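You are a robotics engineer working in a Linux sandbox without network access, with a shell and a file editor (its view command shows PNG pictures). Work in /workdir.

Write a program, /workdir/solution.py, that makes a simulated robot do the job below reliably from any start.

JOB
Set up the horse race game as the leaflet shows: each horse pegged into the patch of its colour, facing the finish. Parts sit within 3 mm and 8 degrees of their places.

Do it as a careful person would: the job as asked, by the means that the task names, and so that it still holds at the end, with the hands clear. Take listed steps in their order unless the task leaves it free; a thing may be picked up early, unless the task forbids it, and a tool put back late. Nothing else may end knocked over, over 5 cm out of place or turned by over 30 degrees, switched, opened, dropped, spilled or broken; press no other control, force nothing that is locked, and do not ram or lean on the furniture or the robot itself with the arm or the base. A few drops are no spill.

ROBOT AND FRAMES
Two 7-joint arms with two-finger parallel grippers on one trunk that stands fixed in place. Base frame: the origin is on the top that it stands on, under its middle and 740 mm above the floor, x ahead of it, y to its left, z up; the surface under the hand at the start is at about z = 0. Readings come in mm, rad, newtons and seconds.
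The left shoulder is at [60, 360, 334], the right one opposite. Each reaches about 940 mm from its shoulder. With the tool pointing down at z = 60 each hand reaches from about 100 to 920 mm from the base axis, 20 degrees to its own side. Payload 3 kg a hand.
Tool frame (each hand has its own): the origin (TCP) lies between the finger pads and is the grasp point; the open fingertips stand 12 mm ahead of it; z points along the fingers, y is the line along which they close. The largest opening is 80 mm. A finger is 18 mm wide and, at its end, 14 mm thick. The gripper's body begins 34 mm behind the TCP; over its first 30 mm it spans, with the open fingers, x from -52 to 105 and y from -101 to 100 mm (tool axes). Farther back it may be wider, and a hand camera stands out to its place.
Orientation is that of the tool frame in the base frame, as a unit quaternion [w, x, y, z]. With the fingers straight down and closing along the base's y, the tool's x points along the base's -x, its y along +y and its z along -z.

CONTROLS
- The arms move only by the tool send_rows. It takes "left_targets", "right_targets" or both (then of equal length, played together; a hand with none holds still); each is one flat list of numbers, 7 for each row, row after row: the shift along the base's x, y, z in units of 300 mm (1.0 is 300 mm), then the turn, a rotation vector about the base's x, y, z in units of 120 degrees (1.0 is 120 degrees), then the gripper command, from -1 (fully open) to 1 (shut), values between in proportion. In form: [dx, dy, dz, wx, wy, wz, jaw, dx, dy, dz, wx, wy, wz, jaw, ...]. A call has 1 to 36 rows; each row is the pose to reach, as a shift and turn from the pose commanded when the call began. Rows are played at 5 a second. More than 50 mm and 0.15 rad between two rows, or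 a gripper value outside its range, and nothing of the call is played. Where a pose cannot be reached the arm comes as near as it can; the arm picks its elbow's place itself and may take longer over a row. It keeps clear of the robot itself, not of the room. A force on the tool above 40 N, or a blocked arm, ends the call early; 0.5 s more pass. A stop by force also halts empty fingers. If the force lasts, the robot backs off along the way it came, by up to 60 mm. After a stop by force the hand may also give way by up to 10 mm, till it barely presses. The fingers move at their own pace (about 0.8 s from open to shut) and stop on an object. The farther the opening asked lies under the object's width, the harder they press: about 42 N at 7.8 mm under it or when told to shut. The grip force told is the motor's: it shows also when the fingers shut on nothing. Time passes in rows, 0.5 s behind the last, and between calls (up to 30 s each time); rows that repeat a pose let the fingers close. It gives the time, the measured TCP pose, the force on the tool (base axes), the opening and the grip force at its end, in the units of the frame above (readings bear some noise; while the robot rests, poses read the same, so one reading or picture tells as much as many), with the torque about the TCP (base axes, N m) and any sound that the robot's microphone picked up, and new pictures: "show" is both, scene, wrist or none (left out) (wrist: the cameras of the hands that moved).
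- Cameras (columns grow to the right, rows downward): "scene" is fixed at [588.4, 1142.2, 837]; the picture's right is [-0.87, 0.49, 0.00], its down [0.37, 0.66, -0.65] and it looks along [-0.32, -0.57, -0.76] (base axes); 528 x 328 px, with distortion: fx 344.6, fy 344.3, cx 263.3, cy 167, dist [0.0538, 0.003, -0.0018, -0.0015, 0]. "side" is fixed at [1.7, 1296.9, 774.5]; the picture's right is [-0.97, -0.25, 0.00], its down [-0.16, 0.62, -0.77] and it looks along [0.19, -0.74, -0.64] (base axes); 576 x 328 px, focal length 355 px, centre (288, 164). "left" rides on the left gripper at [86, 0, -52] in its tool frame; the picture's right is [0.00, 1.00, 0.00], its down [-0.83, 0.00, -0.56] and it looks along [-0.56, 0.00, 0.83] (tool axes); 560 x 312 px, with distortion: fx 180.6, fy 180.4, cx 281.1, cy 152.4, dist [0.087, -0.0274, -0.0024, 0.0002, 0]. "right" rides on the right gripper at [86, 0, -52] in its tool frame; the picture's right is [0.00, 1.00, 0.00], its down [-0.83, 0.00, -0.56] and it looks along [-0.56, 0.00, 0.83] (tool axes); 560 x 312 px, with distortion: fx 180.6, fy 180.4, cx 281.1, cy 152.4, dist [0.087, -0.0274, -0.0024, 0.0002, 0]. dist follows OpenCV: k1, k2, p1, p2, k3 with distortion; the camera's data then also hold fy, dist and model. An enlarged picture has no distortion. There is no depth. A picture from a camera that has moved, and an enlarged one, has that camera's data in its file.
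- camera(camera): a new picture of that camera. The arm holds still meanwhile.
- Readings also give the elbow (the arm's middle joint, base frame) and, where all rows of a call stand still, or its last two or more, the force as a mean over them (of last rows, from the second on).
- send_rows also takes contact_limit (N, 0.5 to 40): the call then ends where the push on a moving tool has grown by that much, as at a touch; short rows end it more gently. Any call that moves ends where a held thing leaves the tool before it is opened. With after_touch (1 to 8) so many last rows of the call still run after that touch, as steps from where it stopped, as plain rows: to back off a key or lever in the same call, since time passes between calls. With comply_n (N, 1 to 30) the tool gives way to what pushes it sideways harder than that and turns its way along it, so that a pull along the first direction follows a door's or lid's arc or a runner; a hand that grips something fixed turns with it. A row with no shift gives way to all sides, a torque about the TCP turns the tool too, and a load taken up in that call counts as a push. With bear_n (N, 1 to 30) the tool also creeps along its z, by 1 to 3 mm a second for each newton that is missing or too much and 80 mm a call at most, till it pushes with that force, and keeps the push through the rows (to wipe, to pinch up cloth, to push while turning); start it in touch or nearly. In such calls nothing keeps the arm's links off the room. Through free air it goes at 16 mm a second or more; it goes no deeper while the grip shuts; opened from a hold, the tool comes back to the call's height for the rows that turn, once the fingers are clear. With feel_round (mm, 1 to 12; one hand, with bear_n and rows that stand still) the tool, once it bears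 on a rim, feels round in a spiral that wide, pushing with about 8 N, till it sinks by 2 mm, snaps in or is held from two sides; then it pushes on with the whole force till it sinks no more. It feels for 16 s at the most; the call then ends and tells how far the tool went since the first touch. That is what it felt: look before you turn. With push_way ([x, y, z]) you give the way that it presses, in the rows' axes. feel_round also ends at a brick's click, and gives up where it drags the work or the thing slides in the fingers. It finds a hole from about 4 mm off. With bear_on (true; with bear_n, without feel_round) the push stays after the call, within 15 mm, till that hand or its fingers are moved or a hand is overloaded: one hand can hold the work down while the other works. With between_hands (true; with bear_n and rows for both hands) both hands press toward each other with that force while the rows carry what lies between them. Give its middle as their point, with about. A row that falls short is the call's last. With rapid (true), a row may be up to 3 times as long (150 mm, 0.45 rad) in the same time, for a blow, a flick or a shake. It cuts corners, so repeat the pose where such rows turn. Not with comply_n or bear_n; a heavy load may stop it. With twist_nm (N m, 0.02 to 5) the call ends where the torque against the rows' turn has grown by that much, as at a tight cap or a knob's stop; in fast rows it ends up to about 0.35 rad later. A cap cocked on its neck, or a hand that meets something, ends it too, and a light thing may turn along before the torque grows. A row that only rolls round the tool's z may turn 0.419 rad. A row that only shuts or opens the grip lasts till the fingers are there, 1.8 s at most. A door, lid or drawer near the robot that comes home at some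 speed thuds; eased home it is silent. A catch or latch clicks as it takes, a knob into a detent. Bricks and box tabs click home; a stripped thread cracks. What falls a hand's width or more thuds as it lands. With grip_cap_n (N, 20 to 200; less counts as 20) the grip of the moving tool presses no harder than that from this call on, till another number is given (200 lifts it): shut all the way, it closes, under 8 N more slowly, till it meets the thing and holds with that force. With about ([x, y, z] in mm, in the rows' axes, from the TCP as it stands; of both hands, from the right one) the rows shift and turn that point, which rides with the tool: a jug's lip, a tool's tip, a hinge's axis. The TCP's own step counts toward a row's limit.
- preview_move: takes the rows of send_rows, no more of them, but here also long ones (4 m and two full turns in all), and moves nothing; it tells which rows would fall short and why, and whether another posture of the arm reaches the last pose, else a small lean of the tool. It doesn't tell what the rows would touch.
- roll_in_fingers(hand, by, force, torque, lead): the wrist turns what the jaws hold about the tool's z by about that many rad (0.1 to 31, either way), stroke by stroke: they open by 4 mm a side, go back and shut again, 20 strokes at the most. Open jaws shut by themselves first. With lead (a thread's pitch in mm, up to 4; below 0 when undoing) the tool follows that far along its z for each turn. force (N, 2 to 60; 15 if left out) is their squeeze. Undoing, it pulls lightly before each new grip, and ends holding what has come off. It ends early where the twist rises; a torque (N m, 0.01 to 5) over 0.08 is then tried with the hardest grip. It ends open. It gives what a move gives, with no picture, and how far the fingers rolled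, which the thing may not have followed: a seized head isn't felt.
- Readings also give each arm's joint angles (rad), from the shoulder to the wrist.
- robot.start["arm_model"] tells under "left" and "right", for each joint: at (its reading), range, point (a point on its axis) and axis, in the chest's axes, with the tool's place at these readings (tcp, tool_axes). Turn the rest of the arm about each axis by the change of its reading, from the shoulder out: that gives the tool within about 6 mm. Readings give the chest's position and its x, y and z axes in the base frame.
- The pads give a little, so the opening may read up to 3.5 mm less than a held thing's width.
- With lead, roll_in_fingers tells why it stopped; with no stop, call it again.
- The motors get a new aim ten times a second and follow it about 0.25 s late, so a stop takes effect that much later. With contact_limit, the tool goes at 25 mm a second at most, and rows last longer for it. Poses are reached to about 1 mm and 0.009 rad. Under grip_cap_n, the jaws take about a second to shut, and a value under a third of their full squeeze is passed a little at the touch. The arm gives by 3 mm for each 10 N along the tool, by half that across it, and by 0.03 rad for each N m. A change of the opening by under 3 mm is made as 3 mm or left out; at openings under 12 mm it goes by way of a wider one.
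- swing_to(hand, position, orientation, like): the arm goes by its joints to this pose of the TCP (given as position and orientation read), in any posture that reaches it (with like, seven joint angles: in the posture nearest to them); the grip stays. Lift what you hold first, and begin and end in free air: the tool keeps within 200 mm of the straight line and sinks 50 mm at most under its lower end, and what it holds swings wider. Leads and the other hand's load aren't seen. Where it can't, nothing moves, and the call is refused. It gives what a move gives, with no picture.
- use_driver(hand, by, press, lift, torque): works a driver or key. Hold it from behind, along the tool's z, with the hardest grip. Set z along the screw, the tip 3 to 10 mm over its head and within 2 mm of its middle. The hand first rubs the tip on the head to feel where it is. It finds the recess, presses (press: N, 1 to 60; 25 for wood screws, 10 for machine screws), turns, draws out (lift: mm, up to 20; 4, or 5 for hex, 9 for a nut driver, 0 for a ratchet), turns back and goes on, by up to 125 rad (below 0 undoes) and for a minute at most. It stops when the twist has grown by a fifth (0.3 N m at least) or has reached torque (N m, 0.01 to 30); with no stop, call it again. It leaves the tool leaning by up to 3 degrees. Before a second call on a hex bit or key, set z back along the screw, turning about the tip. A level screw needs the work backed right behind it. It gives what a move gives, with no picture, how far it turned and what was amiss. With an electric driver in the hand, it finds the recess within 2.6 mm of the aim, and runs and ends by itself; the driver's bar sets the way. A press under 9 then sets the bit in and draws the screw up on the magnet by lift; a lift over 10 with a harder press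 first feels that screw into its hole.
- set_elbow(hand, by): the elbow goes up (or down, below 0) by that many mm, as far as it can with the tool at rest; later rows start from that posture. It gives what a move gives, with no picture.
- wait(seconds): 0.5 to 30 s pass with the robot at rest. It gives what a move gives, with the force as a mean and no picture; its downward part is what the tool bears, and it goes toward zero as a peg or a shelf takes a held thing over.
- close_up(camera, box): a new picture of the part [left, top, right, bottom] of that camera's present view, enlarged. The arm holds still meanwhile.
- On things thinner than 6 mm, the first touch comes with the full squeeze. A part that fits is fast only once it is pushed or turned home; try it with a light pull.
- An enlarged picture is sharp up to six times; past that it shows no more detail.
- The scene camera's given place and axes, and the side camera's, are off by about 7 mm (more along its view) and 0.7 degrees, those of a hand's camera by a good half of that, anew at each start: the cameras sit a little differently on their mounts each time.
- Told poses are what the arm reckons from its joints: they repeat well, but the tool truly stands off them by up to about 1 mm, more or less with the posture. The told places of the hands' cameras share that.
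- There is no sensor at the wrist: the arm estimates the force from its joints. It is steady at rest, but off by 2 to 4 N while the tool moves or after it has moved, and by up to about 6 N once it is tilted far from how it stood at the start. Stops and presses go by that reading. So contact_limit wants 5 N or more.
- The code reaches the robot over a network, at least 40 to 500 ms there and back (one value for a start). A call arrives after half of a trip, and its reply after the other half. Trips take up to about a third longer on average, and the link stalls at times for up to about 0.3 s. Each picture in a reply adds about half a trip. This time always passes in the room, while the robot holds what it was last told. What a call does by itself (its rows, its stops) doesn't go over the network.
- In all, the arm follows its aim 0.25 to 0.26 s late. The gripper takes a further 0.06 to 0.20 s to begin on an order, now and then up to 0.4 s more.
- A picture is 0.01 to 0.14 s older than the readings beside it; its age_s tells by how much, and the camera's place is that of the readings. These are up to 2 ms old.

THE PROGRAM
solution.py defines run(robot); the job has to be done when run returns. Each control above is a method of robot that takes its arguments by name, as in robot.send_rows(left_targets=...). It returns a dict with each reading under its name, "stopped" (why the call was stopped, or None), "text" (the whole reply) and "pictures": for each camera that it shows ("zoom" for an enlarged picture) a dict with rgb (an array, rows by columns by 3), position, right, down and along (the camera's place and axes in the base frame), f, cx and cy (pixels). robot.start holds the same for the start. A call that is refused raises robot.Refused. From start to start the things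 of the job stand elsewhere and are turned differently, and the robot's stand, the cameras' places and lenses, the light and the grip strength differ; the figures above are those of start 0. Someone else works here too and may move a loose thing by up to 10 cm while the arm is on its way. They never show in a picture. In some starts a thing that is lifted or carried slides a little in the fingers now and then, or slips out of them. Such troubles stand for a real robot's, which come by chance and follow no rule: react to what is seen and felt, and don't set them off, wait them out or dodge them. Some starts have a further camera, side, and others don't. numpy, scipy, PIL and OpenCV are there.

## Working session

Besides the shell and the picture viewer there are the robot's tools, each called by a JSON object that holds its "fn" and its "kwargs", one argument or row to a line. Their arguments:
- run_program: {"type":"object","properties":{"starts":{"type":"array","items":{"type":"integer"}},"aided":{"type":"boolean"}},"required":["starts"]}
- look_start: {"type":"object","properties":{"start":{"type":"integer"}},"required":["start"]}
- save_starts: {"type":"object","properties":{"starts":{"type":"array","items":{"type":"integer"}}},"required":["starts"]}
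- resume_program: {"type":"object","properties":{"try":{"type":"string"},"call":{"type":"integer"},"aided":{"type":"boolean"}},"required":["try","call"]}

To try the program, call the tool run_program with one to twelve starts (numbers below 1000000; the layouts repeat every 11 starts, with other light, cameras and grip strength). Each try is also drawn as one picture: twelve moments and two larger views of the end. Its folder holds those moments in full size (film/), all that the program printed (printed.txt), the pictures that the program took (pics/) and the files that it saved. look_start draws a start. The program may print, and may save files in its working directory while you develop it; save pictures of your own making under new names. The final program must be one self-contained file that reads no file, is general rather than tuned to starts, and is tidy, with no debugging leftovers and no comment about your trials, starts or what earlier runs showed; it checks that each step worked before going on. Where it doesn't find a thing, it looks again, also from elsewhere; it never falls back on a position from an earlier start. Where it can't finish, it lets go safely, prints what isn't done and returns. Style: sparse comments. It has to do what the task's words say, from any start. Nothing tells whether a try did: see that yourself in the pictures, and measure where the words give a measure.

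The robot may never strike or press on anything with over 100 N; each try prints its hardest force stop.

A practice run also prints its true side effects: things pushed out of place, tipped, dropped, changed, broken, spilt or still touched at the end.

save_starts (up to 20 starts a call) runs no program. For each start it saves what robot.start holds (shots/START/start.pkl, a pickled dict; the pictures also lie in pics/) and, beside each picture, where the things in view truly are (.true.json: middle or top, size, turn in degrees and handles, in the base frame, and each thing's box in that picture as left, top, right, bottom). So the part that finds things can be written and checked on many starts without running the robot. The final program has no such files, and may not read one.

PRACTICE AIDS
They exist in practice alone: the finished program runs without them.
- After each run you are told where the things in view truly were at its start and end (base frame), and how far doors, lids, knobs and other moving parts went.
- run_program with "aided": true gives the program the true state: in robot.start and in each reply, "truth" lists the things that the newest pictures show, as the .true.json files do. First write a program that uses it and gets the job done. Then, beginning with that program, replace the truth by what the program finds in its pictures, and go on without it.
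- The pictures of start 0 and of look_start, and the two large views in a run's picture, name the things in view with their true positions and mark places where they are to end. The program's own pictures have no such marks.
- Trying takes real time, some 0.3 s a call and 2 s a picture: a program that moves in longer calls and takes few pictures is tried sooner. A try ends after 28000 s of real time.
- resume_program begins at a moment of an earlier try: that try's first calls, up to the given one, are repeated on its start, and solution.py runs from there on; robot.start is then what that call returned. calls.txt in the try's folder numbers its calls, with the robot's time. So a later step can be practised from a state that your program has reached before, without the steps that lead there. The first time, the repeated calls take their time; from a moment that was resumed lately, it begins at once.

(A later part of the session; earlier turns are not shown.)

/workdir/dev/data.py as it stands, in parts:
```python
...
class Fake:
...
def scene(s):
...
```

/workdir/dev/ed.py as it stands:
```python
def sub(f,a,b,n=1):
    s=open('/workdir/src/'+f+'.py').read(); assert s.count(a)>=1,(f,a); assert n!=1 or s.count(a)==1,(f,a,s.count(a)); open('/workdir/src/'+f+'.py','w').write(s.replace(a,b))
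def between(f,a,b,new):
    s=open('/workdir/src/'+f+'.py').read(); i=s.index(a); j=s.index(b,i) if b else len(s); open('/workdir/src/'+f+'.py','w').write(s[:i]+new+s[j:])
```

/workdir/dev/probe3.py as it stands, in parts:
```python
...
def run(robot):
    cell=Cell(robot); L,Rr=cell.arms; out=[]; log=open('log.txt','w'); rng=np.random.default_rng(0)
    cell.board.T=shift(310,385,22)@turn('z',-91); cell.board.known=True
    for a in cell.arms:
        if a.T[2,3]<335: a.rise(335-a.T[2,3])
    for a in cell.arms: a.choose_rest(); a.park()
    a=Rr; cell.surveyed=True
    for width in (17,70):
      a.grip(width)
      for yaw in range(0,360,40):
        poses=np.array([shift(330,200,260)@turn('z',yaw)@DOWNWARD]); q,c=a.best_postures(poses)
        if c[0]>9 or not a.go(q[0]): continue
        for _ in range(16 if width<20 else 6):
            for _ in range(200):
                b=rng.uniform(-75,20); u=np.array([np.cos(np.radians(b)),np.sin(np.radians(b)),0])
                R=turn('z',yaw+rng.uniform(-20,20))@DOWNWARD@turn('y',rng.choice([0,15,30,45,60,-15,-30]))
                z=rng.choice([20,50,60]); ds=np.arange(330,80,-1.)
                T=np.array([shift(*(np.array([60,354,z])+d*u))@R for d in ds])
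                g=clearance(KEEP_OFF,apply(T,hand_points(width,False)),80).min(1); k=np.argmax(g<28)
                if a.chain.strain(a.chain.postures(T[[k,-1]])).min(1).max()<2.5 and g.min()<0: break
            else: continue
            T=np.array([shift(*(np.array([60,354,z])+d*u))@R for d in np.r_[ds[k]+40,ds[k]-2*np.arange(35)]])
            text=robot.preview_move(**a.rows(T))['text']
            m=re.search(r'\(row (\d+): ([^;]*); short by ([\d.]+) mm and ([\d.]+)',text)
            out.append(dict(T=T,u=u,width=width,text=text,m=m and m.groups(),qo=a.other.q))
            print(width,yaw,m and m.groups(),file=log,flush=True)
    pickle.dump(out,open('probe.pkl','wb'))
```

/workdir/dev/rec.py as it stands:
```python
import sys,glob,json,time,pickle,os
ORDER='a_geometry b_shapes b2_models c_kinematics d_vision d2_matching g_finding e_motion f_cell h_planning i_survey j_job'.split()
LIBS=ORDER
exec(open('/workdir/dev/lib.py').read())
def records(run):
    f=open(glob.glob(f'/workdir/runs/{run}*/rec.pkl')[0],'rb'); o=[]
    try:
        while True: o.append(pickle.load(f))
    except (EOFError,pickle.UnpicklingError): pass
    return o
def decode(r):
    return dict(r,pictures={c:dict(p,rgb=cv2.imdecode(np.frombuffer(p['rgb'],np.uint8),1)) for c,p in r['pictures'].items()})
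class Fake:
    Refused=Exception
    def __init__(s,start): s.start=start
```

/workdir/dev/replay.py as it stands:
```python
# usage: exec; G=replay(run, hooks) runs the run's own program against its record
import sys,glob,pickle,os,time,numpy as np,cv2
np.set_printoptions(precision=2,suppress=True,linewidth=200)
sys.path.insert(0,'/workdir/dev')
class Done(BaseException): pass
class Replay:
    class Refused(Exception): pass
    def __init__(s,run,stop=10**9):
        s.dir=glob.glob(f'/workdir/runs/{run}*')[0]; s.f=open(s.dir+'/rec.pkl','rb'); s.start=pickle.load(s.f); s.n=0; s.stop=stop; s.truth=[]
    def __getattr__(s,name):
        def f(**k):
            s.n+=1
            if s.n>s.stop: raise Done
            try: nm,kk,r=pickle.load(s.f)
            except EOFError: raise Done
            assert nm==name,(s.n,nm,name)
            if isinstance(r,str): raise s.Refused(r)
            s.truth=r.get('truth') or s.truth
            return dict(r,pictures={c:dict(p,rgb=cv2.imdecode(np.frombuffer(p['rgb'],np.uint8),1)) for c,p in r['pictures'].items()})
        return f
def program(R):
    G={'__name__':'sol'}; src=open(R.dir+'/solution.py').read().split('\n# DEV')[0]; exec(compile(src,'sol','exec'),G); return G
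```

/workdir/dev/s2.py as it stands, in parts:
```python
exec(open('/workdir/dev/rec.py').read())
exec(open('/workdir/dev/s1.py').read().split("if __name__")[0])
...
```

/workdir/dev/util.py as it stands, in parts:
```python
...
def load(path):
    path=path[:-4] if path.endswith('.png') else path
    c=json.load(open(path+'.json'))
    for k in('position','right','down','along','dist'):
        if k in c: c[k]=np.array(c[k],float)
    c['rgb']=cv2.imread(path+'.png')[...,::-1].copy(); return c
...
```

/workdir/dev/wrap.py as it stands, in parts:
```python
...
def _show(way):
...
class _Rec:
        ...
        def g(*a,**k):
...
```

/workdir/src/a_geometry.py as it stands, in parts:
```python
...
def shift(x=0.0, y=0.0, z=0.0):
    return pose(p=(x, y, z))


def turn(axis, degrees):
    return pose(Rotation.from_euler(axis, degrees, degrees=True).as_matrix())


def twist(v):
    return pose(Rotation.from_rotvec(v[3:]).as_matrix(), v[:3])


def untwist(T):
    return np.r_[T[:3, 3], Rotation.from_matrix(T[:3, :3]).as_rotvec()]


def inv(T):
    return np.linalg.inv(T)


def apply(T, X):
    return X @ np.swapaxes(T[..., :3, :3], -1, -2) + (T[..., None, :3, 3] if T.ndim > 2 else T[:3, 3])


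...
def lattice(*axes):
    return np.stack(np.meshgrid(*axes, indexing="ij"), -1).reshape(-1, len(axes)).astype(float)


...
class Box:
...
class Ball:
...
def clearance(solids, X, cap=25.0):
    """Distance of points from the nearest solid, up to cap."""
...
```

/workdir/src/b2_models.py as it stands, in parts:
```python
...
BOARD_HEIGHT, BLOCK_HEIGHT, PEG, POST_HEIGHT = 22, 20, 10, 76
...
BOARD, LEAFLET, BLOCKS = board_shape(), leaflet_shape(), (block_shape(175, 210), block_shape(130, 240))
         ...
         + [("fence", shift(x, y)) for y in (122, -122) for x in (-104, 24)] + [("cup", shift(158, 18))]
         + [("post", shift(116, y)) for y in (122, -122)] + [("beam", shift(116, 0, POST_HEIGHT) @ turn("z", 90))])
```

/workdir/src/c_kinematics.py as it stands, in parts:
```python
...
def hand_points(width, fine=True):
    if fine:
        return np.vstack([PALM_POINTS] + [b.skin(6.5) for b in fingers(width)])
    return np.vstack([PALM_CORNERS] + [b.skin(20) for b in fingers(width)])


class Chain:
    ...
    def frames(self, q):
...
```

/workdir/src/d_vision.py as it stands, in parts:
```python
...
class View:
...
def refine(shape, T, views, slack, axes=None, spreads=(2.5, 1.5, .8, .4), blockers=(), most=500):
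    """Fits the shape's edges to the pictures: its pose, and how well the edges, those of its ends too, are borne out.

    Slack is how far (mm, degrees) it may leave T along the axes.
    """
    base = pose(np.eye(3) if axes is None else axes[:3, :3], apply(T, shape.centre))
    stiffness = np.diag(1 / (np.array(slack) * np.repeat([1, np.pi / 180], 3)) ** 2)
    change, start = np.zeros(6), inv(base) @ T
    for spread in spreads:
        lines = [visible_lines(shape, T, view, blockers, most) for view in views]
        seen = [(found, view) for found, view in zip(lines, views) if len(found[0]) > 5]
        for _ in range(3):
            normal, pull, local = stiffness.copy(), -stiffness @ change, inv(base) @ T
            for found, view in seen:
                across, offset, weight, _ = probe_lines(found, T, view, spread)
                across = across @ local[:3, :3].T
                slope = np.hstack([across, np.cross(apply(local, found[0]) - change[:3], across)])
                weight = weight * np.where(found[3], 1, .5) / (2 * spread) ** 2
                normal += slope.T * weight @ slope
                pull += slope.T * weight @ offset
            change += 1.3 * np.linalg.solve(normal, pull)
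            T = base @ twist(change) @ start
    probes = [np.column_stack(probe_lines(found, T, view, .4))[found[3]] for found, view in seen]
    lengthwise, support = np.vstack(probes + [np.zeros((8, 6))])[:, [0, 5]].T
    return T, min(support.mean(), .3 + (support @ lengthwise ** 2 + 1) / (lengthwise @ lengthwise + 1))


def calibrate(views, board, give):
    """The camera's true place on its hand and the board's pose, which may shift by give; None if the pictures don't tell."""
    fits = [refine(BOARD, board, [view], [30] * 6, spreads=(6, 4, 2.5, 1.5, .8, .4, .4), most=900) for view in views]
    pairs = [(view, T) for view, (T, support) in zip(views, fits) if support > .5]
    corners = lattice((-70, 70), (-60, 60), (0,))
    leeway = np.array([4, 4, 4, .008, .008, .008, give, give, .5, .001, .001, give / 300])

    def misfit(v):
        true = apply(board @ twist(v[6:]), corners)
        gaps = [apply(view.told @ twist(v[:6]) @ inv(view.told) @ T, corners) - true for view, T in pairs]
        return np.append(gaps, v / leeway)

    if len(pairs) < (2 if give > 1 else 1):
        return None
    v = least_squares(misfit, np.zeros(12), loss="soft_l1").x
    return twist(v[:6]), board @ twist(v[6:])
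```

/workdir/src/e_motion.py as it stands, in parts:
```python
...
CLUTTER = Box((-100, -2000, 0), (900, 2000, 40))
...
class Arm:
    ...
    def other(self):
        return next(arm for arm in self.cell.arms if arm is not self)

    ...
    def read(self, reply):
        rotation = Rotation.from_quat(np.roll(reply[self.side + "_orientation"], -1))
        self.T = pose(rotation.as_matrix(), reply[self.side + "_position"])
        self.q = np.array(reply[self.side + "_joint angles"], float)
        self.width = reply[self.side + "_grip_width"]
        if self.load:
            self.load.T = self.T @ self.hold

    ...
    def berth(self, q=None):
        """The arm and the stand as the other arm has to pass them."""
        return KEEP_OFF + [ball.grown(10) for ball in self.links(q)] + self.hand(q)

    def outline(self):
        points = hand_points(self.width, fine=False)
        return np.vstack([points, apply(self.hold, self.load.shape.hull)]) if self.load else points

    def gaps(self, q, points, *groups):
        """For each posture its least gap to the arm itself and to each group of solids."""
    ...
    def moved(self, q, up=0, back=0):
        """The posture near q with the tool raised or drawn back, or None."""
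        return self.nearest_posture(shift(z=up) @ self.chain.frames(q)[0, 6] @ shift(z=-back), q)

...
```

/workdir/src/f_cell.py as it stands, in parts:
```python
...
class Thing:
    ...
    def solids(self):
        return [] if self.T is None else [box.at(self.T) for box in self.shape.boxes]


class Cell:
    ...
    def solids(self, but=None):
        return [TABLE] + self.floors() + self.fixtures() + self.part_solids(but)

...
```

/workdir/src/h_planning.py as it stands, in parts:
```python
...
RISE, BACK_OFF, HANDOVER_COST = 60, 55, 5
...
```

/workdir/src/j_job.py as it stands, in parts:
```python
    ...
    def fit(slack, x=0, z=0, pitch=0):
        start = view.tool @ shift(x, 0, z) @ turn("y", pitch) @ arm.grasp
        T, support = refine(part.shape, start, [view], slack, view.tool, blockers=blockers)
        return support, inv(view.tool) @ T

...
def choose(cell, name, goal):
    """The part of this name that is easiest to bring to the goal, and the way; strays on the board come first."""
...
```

View /workdir/dev/g.png

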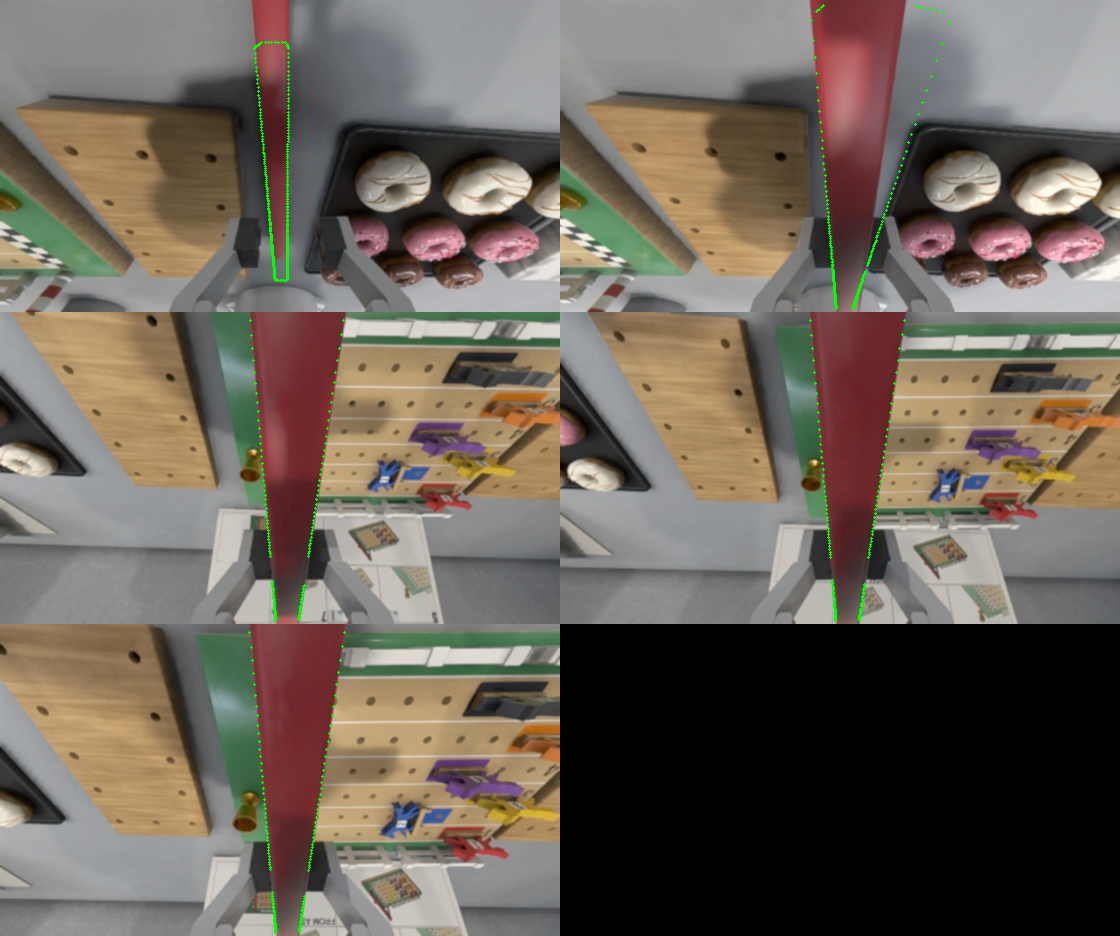

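```bash
cd /workdir; cat dev/data.py dev/show.py; cat > dev/snapcode.py <<'EOF'
def _snapper(G,R,path):
    """dumps cell states at each advance and stock-taking"""
    import pickle
    out=open(path,'wb'); V=G['View']; init=V.__init__; seen={}
    def init2(s,picture,cast=1,mount=G['EYE'],blockers=()):
        init(s,picture,cast,mount,blockers); s.args=(picture,cast)
    V.__init__=init2
    def solid(b): return ('box',b.T,b.half) if hasattr(b,'half') else ('ball',b.centre,b.extent)
    def state(c):
        things=[c.board,c.leaflet]+c.blocks+c.parts
        return dict(n=R.n,surveyed=c.surveyed,truth=R.truth,things=[(t.T,t.known,t.not_at) for t in things],
                    arms=[dict({k:getattr(a,k) for k in('T','q','width','mount','hold','grasp','opening','reluctance','barred','rest')},load=c.parts.index(a.load) if a.load else None) for a in c.arms])
    def view(v):
        if getattr(v,'key',None) is None:
            v.key=len(seen); seen[v.key]=1; p,cast=v.args
            pickle.dump(('view',v.key,dict(p,rgb=G['cv2'].imencode('.png',p['rgb'])[1].tobytes()),cast,G['inv'](v.told)@v.T,[solid(b) for b in v.blockers]),out)
        return v.key
    adv,stock=G['advance'],G['take_stock']
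    def advance(c,name,slot,*a):
        pickle.dump(('advance',state(c),name,slot),out); out.flush(); return adv(c,name,slot,*a)
    def take_stock(c,views,*a,**k):
        pickle.dump(('stock',state(c),[view(v) for v in views]),out); out.flush(); return stock(c,views,*a,**k)
    G['advance'],G['take_stock']=advance,take_stock
EOF
cat > dev/snap.py <<'EOF'
exec(open('/workdir/dev/replay.py').read()); exec(open('/workdir/dev/snapcode.py').read())
R=Replay(sys.argv[1],int(sys.argv[2])); G=program(R); _snapper(G,R,R.dir+'/snap.pkl')
try: G['run'](R)
except Done: pass
EOF
cat > dev/st.py <<'EOF'
exec(open('/workdir/dev/rec.py').read())
np.set_printoptions(precision=1,suppress=True,linewidth=220)
exec(open('/workdir/dev/wrap.py').read().split('_K=')[0].replace('# DEV',''))
class Snap:
    def __init__(s,run):
        s.dir=glob.glob(f'/workdir/runs/{run}')[0]; s.start=pickle.load(open(s.dir+'/rec.pkl','rb')); f=open(s.dir+'/snap.pkl','rb'); s.pics={}; s.steps=[]
        try:
            while True:
                e=pickle.load(f)
                if e[0]=='view': s.pics[e[1]]=e[2:]
                else: s.steps.append(e)
        except (EOFError,pickle.UnpicklingError): pass
    def cell(s,st):
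        c=Cell(Fake(s.start)); c.surveyed=st['surveyed']; c.truth=st['truth']; c.n=st['n']
        for t,(T,k,na) in zip([c.board,c.leaflet]+c.blocks+c.parts,st['things']): t.T,t.known,t.not_at=T,k,list(na)
        for a,d in zip(c.arms,st['arms']):
            a.__dict__.update(d); a.barred=list(a.barred); a.load=None if d['load'] is None else c.parts[d['load']]
        return c
    def view(s,key):
        p,cast,mount,bl=s.pics[key]; p=dict(p,rgb=cv2.imdecode(np.frombuffer(p['rgb'],np.uint8),1))
        v=View(p,cast,mount,[Box(-b[2],b[2],b[1]) if b[0]=='box' else Ball(b[1],b[2]) for b in bl]); v.raw=p['rgb']; return v
    def at(s,kind,n,i=0):
        e=[e for e in s.steps if e[0]==kind and e[1]['n']>=n][i]; c=s.cell(e[1])
        return (c,e[2],e[3]) if kind=='advance' else (c,[s.view(k) for k in e[2]])
EOF
export OMP_NUM_THREADS=1 OPENBLAS_NUM_THREADS=1
(python3 dev/snap.py 023_start3 800 >/dev/null; ) & (python3 dev/snap.py 023_start4 340 > /dev/null; python3 dev/snap.py 023_start7 375 >/dev/null); wait; ls -la runs/023_start*/snap.pkl
```

```text
LIBS=('a_geometry','b_shapes','b2_models','c_kinematics','d_vision','d2_matching','e_motion','f_cell')+tuple(globals().get('MORE',()))
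exec(open('/workdir/dev/lib.py').read())
RUNS={int(p.split('start')[1]):p for p in sorted(glob.glob('/workdir/runs/011_*')+glob.glob('/workdir/runs/012_*')+glob.glob('/workdir/runs/014_*')) if os.path.exists(p+'/data.pkl')}
def data(s): return pickle.load(open(RUNS[s]+'/data.pkl','rb'))
class Fake:
    Refused=Exception
    def __init__(s,start): s.start=start
def setarms(c,p):
    for a,q,T,w in zip(c.arms,p['q'],p['T'],p['w']): a.q,a.T,a.width=q,T,w
def mkview(c,p):
    setarms(c,p)
    if p['side'] is None:
        v=View(p['pic'],colour_cast(p['pic']['rgb']),EYE,STAND+c.arms[0].body()+c.arms[1].body())
    else:
        a=c.arms[p['side']=='right']; v=View(p['pic'],colour_cast(a.lens['rgb']),EYE if a.mount is None else a.mount); v.blockers=a.blockers(v.tool)
    v.raw=p['pic']['rgb']; v.side=p['side']; return v
def truths(d):
    o={}
    for t in d['truth'].values():
        if any(w in t['name'] for w in('horse','fence','post','cup','beam','race')): o[(t['name'],tuple(np.round(np.array(t['centre'])/8)))]=t
    return list(o.values())
def scene(s):
    d=data(s); c=Cell(Fake(d['start'])); tr=truths(d)
    b=[t for t in tr if 'board' in t['name']][0]; B=shift(*b['centre'][:2],22)@turn('z',b['yaw'])
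    f=f'/workdir/dev/cache/cal{s}.pkl'
    if not os.path.exists(f):
        o={}
        for a in c.arms:
            vs=[mkview(c,p) for p in d['cal'][a.side]]
            o[a.side]=calibrate(vs,B)[:2] if len(vs)>1 else (EYE,B)
        pickle.dump(o,open(f,'wb'))
    o=pickle.load(open(f,'rb'))
    for a in c.arms: a.mount=o[a.side][0]
    c.board.T=o['left' if B[1,3]>0 else 'right'][1]
    return d,c,tr,[mkview(c,p) for p in d['survey']]
def show(c,p,way):
    if not way[1]: return 'NO WAY'
    o=f'{way[0]:.1f}'
    for st in way[1]:
        if isinstance(st,Station):
            if st.T is None: continue
            o+=f' [{st.arm.side[0]} c{st.cost:.1f} tilt{angle(st.T[:3,2],-Z_AXIS):.0f} roll{np.degrees(np.arcsin(st.T[2,1])):.0f} at{inv(st.hold.T)[:3,3].round()} w{st.hold.width:.0f}+{st.opening-st.hold.width:.0f}{"" if st.closing is EYE else " HINGE"}]'
        else: o+=f' <meet {st.giver.chain.frames(st.giving)[0,6,:3,3].round()} w{st.hold.width:.0f}>'
    return o
-rw-r--r-- 1 agent agent 37490924 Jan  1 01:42 runs/023_start3/snap.pkl
-rw-r--r-- 1 agent agent  9726403 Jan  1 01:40 runs/023_start4/snap.pkl
-rw-r--r-- 1 agent agent  5340171 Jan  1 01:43 runs/023_start7/snap.pkl
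```

```bash
cd /workdir; cat > dev/s2.py <<'EOF'
exec(open('/workdir/dev/st.py').read())
S=Snap('023_start4')
for n,i in((310,0),(310,1),(326,0)):
    c,name,slot=S.at('advance',n,i); part,steps=choose(c,name,c.board.T@slot); print(_show((0,steps)))
    st=steps[-1]; a=st.arm; goal=a.moved(st.q,RISE); print(st.T[:3,3],st.T[:3,2]*10,st.q,goal,a.q,a.other.is_parked)
    groups=(c.solids(a.load),a.other.berth(),[CLUTTER])
    print(a.gaps(np.array([a.q,goal,st.q]),a.outline(),*groups))
    print(a.gaps(np.array([a.q,goal,st.q]),hand_points(20,False),*groups))
    X=apply(a.chain.frames(goal)[0,6],a.outline()); g=clearance(a.other.berth(),X); print(X[g.argmin()],g.min())
EOF
python3 dev/s2.py
```

```text
0.0 [l c10.6 tilt56 roll0 at[55. -0. 39.] w10+7 HINGE]
[210.7 313.1  71.3] [-2.   8.  -5.6] [-0.7  0.6  1.2  2.9 -0.9  1.4  0.4] [-1.1  0.8  1.6  2.9 -0.8  1.7  0.4] [ 1.2  0.5  0.   2.1 -0.3  1.6 -0.2] True
[[150.5  25.   25.   25. ]
 [ 24.4  25.   -0.9  25. ]
 [ 30.8  -0.3  -1.  -18.7]]
[[150.5  25.   25.   25. ]
 [ 24.4  25.    9.1  25. ]
 [ 30.8  25.    8.8  12.9]]
[147.  392.1 107.9] -0.9260690888670524
0.0 [l c14.0 tilt56 roll0 at[55. -0. 39.] w10+7 HINGE]
[210.7 313.1  71.3] [-2.   8.  -5.6] [-0.8 -0.6  2.   2.9  0.4  1.  -0.7] [-0.4 -0.6  1.5  3.   0.3  1.3 -0.7] [ 1.2  0.5  0.   2.1 -0.3  1.6 -0.2] True
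[[150.5  25.   25.   25. ]
 [ 45.2  25.   -0.9  25. ]
 [ 56.9  -0.3  -1.  -18.7]]
[[150.5  25.   25.   25. ]
 [ 45.2  25.    9.1  25. ]
 [ 56.9  25.    8.8  12.9]]
[147.  392.1 107.9] -0.9260690888666119
0.0 [r c10.6 tilt56 roll0 at[-52.  -0.  22.] w10+7 HINGE]
[210.5 315.1  54.1] [-2.   8.  -5.6] [ 0.4  1.3  1.   2.   0.1 -0.3  1.8] [ 0.4  1.1  1.1  2.1  0.2 -0.3  1.8] [ 0.2  0.9  0.8  2.  -0.8 -0.3 -3.3] True
[[152.9  25.   25.   25. ]
 [154.4  25.   -0.9  25. ]
 [152.9  -0.3  -1.  -18.7]]
[[152.9  25.   25.   25. ]
 [154.4  25.    8.1  25. ]
 [152.9  14.    8.8  -4.4]]
[147.  392.1 107.9] -0.9260690888666687
```

```bash
cd /workdir; cp -r src src_bak5; python3 - <<'EOF'
import json,glob
for f in sorted(glob.glob('/workdir/shots/4/pics/*scene.true.json')):
    d=json.load(open(f))
    for t in (d if isinstance(d,list) else d.get('things',d)):
        if any(w in t['name'] for w in('post','beam','cup','fence')): print({k:t[k] for k in t if k!='box'})
EOF
grep -h 'seat beam' runs/023_start*/log.txt | cut -c1-120 | head -20; grep -h 'INSERT' runs/023_start*/log.txt | awk '{print $5,$6}' | sort -k2 -n | awk '{printf "%s ",$2}'
```

```text
{'name': 'white fence', 'centre': [225.0, 102.0, 30.0], 'size': [112.0, 10.0, 40.0], 'yaw': -90.0, 'tilt': 0, 'foot_top_z': [10.0, 50.0]}
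{'name': 'white fence', 'centre': [270.0, 102.0, 30.0], 'size': [112.0, 10.0, 40.0], 'yaw': -90.0, 'tilt': 0, 'foot_top_z': [10.0, 50.0]}
{'name': 'white fence', 'centre': [315.0, 102.0, 30.0], 'size': [112.0, 10.0, 40.0], 'yaw': -90.0, 'tilt': 0, 'foot_top_z': [10.0, 50.0]}
{'name': 'white fence', 'centre': [549.0, 97.0, 20.0], 'size': [112.0, 10.0, 40.0], 'yaw': 47.0, 'tilt': 0, 'foot_top_z': [0.0, 40.0]}
{'name': 'striped post', 'centre': [415.0, 150.0, 58.0], 'size': [18.0, 18.0, 96.0], 'yaw': -90.0, 'tilt': 0, 'foot_top_z': [10.0, 106.0]}
{'name': 'striped post', 'centre': [415.0, 102.0, 58.0], 'size': [18.0, 18.0, 96.0], 'yaw': -90.0, 'tilt': 0, 'foot_top_z': [10.0, 106.0]}
{'name': 'little gold cup', 'centre': [129.0, 180.0, 25.0], 'size': [26.0, 26.0, 50.0], 'yaw': 147.0, 'tilt': 0, 'foot_top_z': [0.0, 50.0]}
{'name': 'finish beam', 'centre': [274.0, -6.0, 13.0], 'size': [16.0, 268.0, 26.0], 'yaw': -89.0, 'tilt': 0, 'foot_top_z': [0.0, 26.0]}
 437  760.8  159     seat beam True True 0.84 0.50 0.70 0.65 | true [ 0.8  0.9 -1. ] yaw -92.0 tilt 0
 442  763.4  162     seat beam True False 0.68 0.39 0.43 0.53 | true [ 0.8  0.9 -1. ] yaw -92.0 tilt 0
 462  799.3  164     seat beam True True 0.76 0.29 0.56 0.41 | true [-0.5 -0.4 -1. ] yaw -92.0 tilt 0
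 467  801.7  166     seat beam True True 0.74 0.57 0.61 0.66 | true [-0.5 -0.4 -1. ] yaw -92.0 tilt 0
 477  810.9  170     seat beam True True 0.73 0.53 0.61 0.65 | true [-0.5 -0.4 -1. ] yaw -92.0 tilt 0
 394  713.3  134     seat beam False False 0.00 0.00 0.00 0.00 | true [ -14.7 -269.4  -98.3] yaw -87.0 tilt 0
 415  751.2  137     seat beam True True 0.73 0.42 0.38 0.56 | true [-1.5 -1.1 -1.3] yaw -90.0 tilt 0
 422  755.0  139     seat beam True False 0.61 0.10 0.32 0.26 | true [-1.5 -1.1 -1.3] yaw -90.0 tilt 0
 441  787.6  141     seat beam True True 0.85 0.43 0.65 0.64 | true [ 0.9  1.1 -1.3] yaw -90.0 tilt 0
 446  791.2  144     seat beam True True 0.66 0.11 0.50 0.43 | true [ 0.9  1.1 -1.3] yaw -90.0 tilt 0
 377  728.5  107     seat beam True True 0.82 0.38 0.44 0.61 | true [ 1.4  0.8 -0.4] yaw -91.0 tilt 0
 382  732.1  110     seat beam True True 0.76 0.49 0.63 0.67 | true [ 1.4  0.8 -0.4] yaw -91.0 tilt 0
 392  743.0  113     seat beam True True 0.75 0.60 0.64 0.71 | true [ 1.4  0.8 -0.4] yaw -91.0 tilt 0
 745 1186.9  209     seat beam False True 0.39 0.39 0.39 0.40 | true [-44.4  -2.7 -21.9] yaw 94.0 tilt 24
 750 1189.6  210     seat beam False False 0.29 0.26 0.25 0.29 | true [-44.4  -2.7 -21.9] yaw 94.0 tilt 24
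 762 1213.6  213     seat beam False False 0.25 0.18 0.13 0.13 | true [-66.4 -39.7 -79.9] yaw -125.0 tilt 90
 408  661.6  168     seat beam True True 0.85 0.52 0.73 0.67 | true [-0.2  0.3 -0.6] yaw -91.0 tilt 0
 413  663.7  170     seat beam True True 0.77 0.64 0.66 0.72 | true [-0.2  0.3 -0.6] yaw -91.0 tilt 0
 418  695.2  290     seat beam True True 0.77 0.62 0.65 0.72 | true [-0.2  0.3 -0.6] yaw -91.0 tilt 0
 423  726.8  412     seat beam True True 0.76 0.62 0.65 0.72 | true [-0.2  0.3 -0.6] yaw -91.0 tilt 0
-11.7 -4.9 -2.9 -2.5 -2.0 -1.9 -1.8 -1.8 -1.8 -1.8 -1.5 -1.4 -1.3 -1.3 -1.2 -1.2 -0.9 -0.9 -0.9 -0.8 -0.8 -0.8 -0.8 -0.7 -0.7 -0.6 -0.6 -0.5 -0.5 -0.5 -0.5 -0.5 -0.5 -0.4 -0.4 -0.4 -0.4 -0.4 -0.4 -0.3 -0.3 -0.3 -0.3 -0.3 -0.2 -0.2 -0.2 -0.2 -0.1 -0.1 -0.1 -0.1 -0.1 -0.1 -0.1 -0.1 -0.1 -0.0 -0.0 -0.0 -0.0 -0.0 0.0 0.0 0.0 0.0 0.0 0.0 0.1 0.1 0.1 0.1 0.1 0.1 0.1 0.1 0.2 0.2 0.2 0.2 0.2 0.2 0.2 0.2 0.2 0.2 0.2 0.2 0.2 0.2 0.3 0.3 0.3 0.3 0.3 0.3 0.4 0.4 0.4 0.4 0.4 0.4 0.4 0.4 0.5 0.5 0.5 0.5 0.5 0.5 0.6 0.6 0.6 0.6 0.7 0.7 0.7 0.8 0.8 0.8 0.8 1.0 1.0 1.1 1.1 1.2 1.3 1.4 1.5 1.8 2.3 2.3 2.3 2.6 2.7 3.0 3.4 3.6 3.7 3.7 17.2 
```

```bash
cd /workdir; for f in runs/023_start*/log.txt; do awk -v f=$f '/===/{n=$5 $6} /INSERT/{ if ($6>2 || $6<-2.4) {print f,n,$0; p=1} } /seat/{if(p){print "      ",$0; p=0}}' $f; done | cut -c1-170; grep -h -B3 -A1 'INSERT False' runs/023_start*/log.txt | cut -c1-170
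```

```text
runs/023_start1/log.txt fence[-104.  248  446.5   80    INSERT True 3.4 [-1.   0.7  3.3]
        251  449.1   81     seat fence True True 0.69 0.47 0.59 0.54 | true [-1.1  0.4 -0.3] yaw -90.0 tilt 0
runs/023_start1/log.txt fence[  276  507.8  105    INSERT True 2.3 [0.2 0.1 2. ]
        279  510.3  105     seat fence True True 0.66 0.61 0.62 0.58 | true [-0.3  0.5 -0.3] yaw 90.0 tilt 0
runs/023_start3/log.txt fence[-104.  588  892.6  173    INSERT False 17.2 [ 1.  -0.5 17.2]
runs/023_start3/log.txt fence[-104.  591  896.5  173    INSERT True 2.3 [0.1 0.6 2.2]
        594  899.2  173     seat fence True True 0.70 0.69 0.71 0.71 | true [-0.7 -0.   1.1] yaw -86.0 tilt 0
runs/023_start3/log.txt fence[  659 1027.7  184    INSERT True 2.7 [-0.8 -0.9  1.5]
        662 1030.6  184     seat fence True True 0.73 0.70 0.71 0.71 | true [-1.6 -0.7  1.1] yaw -86.0 tilt 0
runs/023_start3/log.txt beam[116.  742 1184.0  209    INSERT True -11.7 [  1.    0.5 -26.6]
        745 1186.9  209     seat beam False True 0.39 0.39 0.39 0.40 | true [-44.4  -2.7 -21.9] yaw 94.0 tilt 24
runs/023_start4/log.txt beam[116.  405  658.8  168    INSERT True -2.9 [ 0.1 -0.  -3.1]
        408  661.6  168     seat beam True True 0.85 0.52 0.73 0.67 | true [-0.2  0.3 -0.6] yaw -91.0 tilt 0
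runs/023_start6/log.txt blackhorse  185  329.2   75    INSERT True 2.3 [0.5 3.9 1.2]
        188  331.8   76     seat black horse True True 0.77 0.57 0.48 0.52 | true [ 0.6  1.  -0.8] yaw -92.0 tilt 0
runs/023_start6/log.txt fence[-104.  252  477.8  118    INSERT True 2.6 [-0.1 -0.6  2.4]
        255  480.5  118     seat fence True True 0.67 0.46 0.59 0.55 | true [-0.4  0.6 -1.2] yaw -91.0 tilt 0
runs/023_start6/log.txt fence[  277  526.4  126    INSERT True 3.6 [-1.3  0.3  3.4]
        280  529.0  126     seat fence True True 0.72 0.59 0.69 0.59 | true [ 1.8  0.5 -1.2] yaw -92.0 tilt 0
runs/023_start7/log.txt fence[  308  646.0  108    INSERT True 3.7 [-0.9 -1.2  3.6]
        311  649.0  108     seat fence True True 0.59 0.54 0.58 0.53 | true [-0.3 -0.4  0.9] yaw -90.0 tilt 0
runs/023_start8/log.txt fence[-104.  315  551.0  124    INSERT True 3.7 [-0.7  0.5  2.8]
        318  553.4  125     seat fence True True 0.71 0.58 0.61 0.66 | true [ 0.4 -0.4 -0.8] yaw -92.0 tilt 0
runs/023_start9/log.txt fence[-104.  256  412.8   88    INSERT True 3.0 [-1.2 -0.5  2.9]
        259  415.5   88     seat fence True True 0.69 0.51 0.62 0.58 | true [-1.6 -0.1 -1. ] yaw -93.0 tilt 0
runs/023_start9/log.txt cup[158.  345  580.8  107    INSERT True -4.9 [-0.5  1.6 -5. ]
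        348  583.8  107     seat cup True True 0.73 0.32 | true [ 1.2 -0.7 -1. ] yaw 103.0 tilt 0
runs/023_start9/log.txt beam[116.  402  677.3  127    INSERT True -2.5 [ 0.5  0.2 -2.7]
        405  679.8  127     seat beam True True 0.72 0.37 0.54 0.51 | true [-0.6 -0.3 -2. ] yaw -93.0 tilt 0
 587  890.6  173     gauge 0.82 0.82 0.82 0.82 0.71 0.82 0.82 0.77 n8 0.82  [ 0.1  0.2 -0.1] [-0.3  0.1 -0.1] tilt 0.3 | true [-0.1 -1.3  0.3] yaw -86.0 tilt 1
 587  890.6  173     fit aim board 0.74 [ 0.   0.  -0.2 -0.1 -0.  -0. ] yaw -86.2 tilt 0.1 | true [-0.7 -0.5  1.3] yaw -86.0 tilt 0
 588  892.6  173    rows l 7 [451.6  98.2  63.4] F [ 0.2 -0.4  0. ] w 10.0  the force on the tool changed by as much as was a
 588  892.6  173    INSERT False 17.2 [ 1.  -0.5 17.2]
 590  893.7  173     gauge 0.82 0.82 0.82 0.82 0.72 0.82 0.82 0.78 n8 0.82  [ 0.   0.2 -0.1] [-0.3  0.1 -0.1] tilt 0.2 | true [-0.3 -1.2  0.5] yaw -86.0 tilt 1
```

```bash
cd /workdir; cat > /tmp/e1.py <<'EOF'
exec(open('/workdir/dev/ed.py').read())
sub('d_vision',"    return T, min(support.mean(), .3 + (support @ lengthwise ** 2 + 1) / (lengthwise @ lengthwise + 1))",
"    return T, min(support.mean(), .22 + (support @ lengthwise ** 2 + .05) / (lengthwise @ lengthwise + .5))")
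between('d_vision','def calibrate(',None,'''def calibrate(views, board, give):
    """The camera's true place on its hand and the board's pose, which may shift by give; None if the pictures don't tell."""
    starts = [board @ shift(*offset) for offset in lattice((0, -13, 13), (0, -13, 13))]
    fits = [max((refine(BOARD, start, [view], [30] * 6, spreads=(6, 4, 2.5, 1.5, .8, .4, .4), most=900) for start in starts),
                key=lambda fit: fit[1]) for view in views]
    pairs = [(view, T) for view, (T, support) in zip(views, fits) if support > .5]
    corners = lattice((-70, 70), (-60, 60), (0,))
    leeway = np.array([4, 4, 4, .008, .008, .008, give, give, .5, .001, .001, give / 300])

    def gaps(v):
        true = apply(board @ twist(v[6:]), corners)
        return np.array([apply(view.told @ twist(v[:6]) @ inv(view.told) @ T, corners) - true for view, T in pairs])

    while len(pairs) >= (2 if give > 1 else 1):
        v = least_squares(lambda v: np.append(gaps(v), v / leeway), np.zeros(12), loss="soft_l1").x
        errors = np.linalg.norm(gaps(v), axis=-1).mean(1)
        if errors.max() < 4:
            return twist(v[:6]), board @ twist(v[6:])
        del pairs[errors.argmax()]
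    return None
''')
sub('b2_models','("beam", shift(116, 0, POST_HEIGHT) @ turn("z", 90))','("beam", shift(116, 0, POST_HEIGHT - 1) @ turn("z", 90))')
EOF
python3 /tmp/e1.py; cat > dev/r8.py <<'EOF'
exec(open('/workdir/dev/replay.py').read())
R=Replay(sys.argv[1],int(sys.argv[2])); G=program(R); globals().update({k:v for k,v in G.items() if k not in('__name__',)})
old=G['calibrate']; H=dict(G); exec(open('/workdir/src/d_vision.py').read(),H)
rf=H['refine']
def c2(views,board,give):
    t=time.time(); sup=[]
    def r2(*a,**k): r=rf(*a,**k); sup.append(r[1]); return r
    H['refine']=r2
    r=H['calibrate'](views,board,give); print(np.array(sup).reshape(-1,9)); o=old(views,board,give)
    for x in r,o: print(x and (untwist(x[0])*[1,1,1,57,57,57],x[1][:3,3]),time.time()-t)
    return o
G['calibrate']=c2
try: G['run'](R)
except Done: pass
print([t for t in R.truth if 'board' in t['name']])
EOF
export OMP_NUM_THREADS=1 OPENBLAS_NUM_THREADS=1; python3 dev/r8.py 023_start2 40 > /tmp/a.txt & python3 dev/r8.py 023_start3 36; wait; cat /tmp/a.txt
```

```text
[[0.84 0.12 0.13 0.84 0.12 0.1  0.84 0.11 0.09]
 [0.88 0.1  0.11 0.88 0.08 0.11 0.41 0.07 0.07]
 [0.79 0.14 0.12 0.79 0.1  0.08 0.29 0.08 0.08]
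 [0.85 0.85 0.1  0.85 0.1  0.12 0.39 0.12 0.09]]
(array([ 0.47,  1.61, -1.6 ,  0.21, -0.26, -0.2 ]), array([333.91,  36.6 ,  20.79])) 3.8915839195251465
(array([ 0.47,  1.61, -1.6 ,  0.21, -0.26, -0.2 ]), array([333.91,  36.6 ,  20.78])) 3.8919966220855713
[[0.84 0.84 0.28 0.84 0.84 0.28 0.45 0.14 0.2 ]
 [0.76 0.76 0.14 0.36 0.4  0.11 0.76 0.76 0.15]
 [0.76 0.22 0.76 0.76 0.11 0.76 0.21 0.12 0.2 ]]
(array([-1.97, -5.35,  8.15,  0.1 , -0.09,  0.28]), array([332.64,  36.64,  20.9 ])) 2.74985671043396
(array([-1.97, -5.35,  8.14,  0.1 , -0.09,  0.28]), array([332.64,  36.64,  20.9 ])) 2.750479221343994
[{'name': 'race track board', 'centre': [333.0, 36.0, 11.0], 'size': [360.0, 272.0, 22.0], 'yaw': -86.0, 'tilt': 0, 'foot_top_z': [0.0, 22.0]}]
[[0.64 0.11 0.11 0.34 0.11 0.1  0.65 0.1  0.11]
 [0.15 0.67 0.53 0.11 0.67 0.53 0.13 0.38 0.3 ]
 [0.14 0.74 0.48 0.12 0.62 0.31 0.13 0.74 0.48]
 [0.12 0.79 0.37 0.12 0.66 0.59 0.14 0.79 0.58]]
(array([-6.1 , -1.7 , -1.3 , -0.55, -0.46,  0.13]), array([336.35, 179.71,  21.35])) 8.707914352416992
None 8.70821475982666
[[0.64 0.11 0.11 0.34 0.1  0.1  0.64 0.64 0.1 ]
 [0.15 0.67 0.53 0.16 0.67 0.53 0.12 0.37 0.31]
 [0.11 0.79 0.36 0.1  0.66 0.59 0.14 0.79 0.58]]
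(array([-6.04, -1.46, -1.17, -0.49, -0.49,  0.13]), array([336.22, 179.69,  21.21])) 2.806239128112793
None 2.806487560272217
[{'name': 'race track board', 'centre': [335.0, 180.0, 11.0], 'size': [360.0, 272.0, 22.0], 'yaw': -90.0, 'tilt': 0, 'foot_top_z': [0.0, 22.0]}]
```

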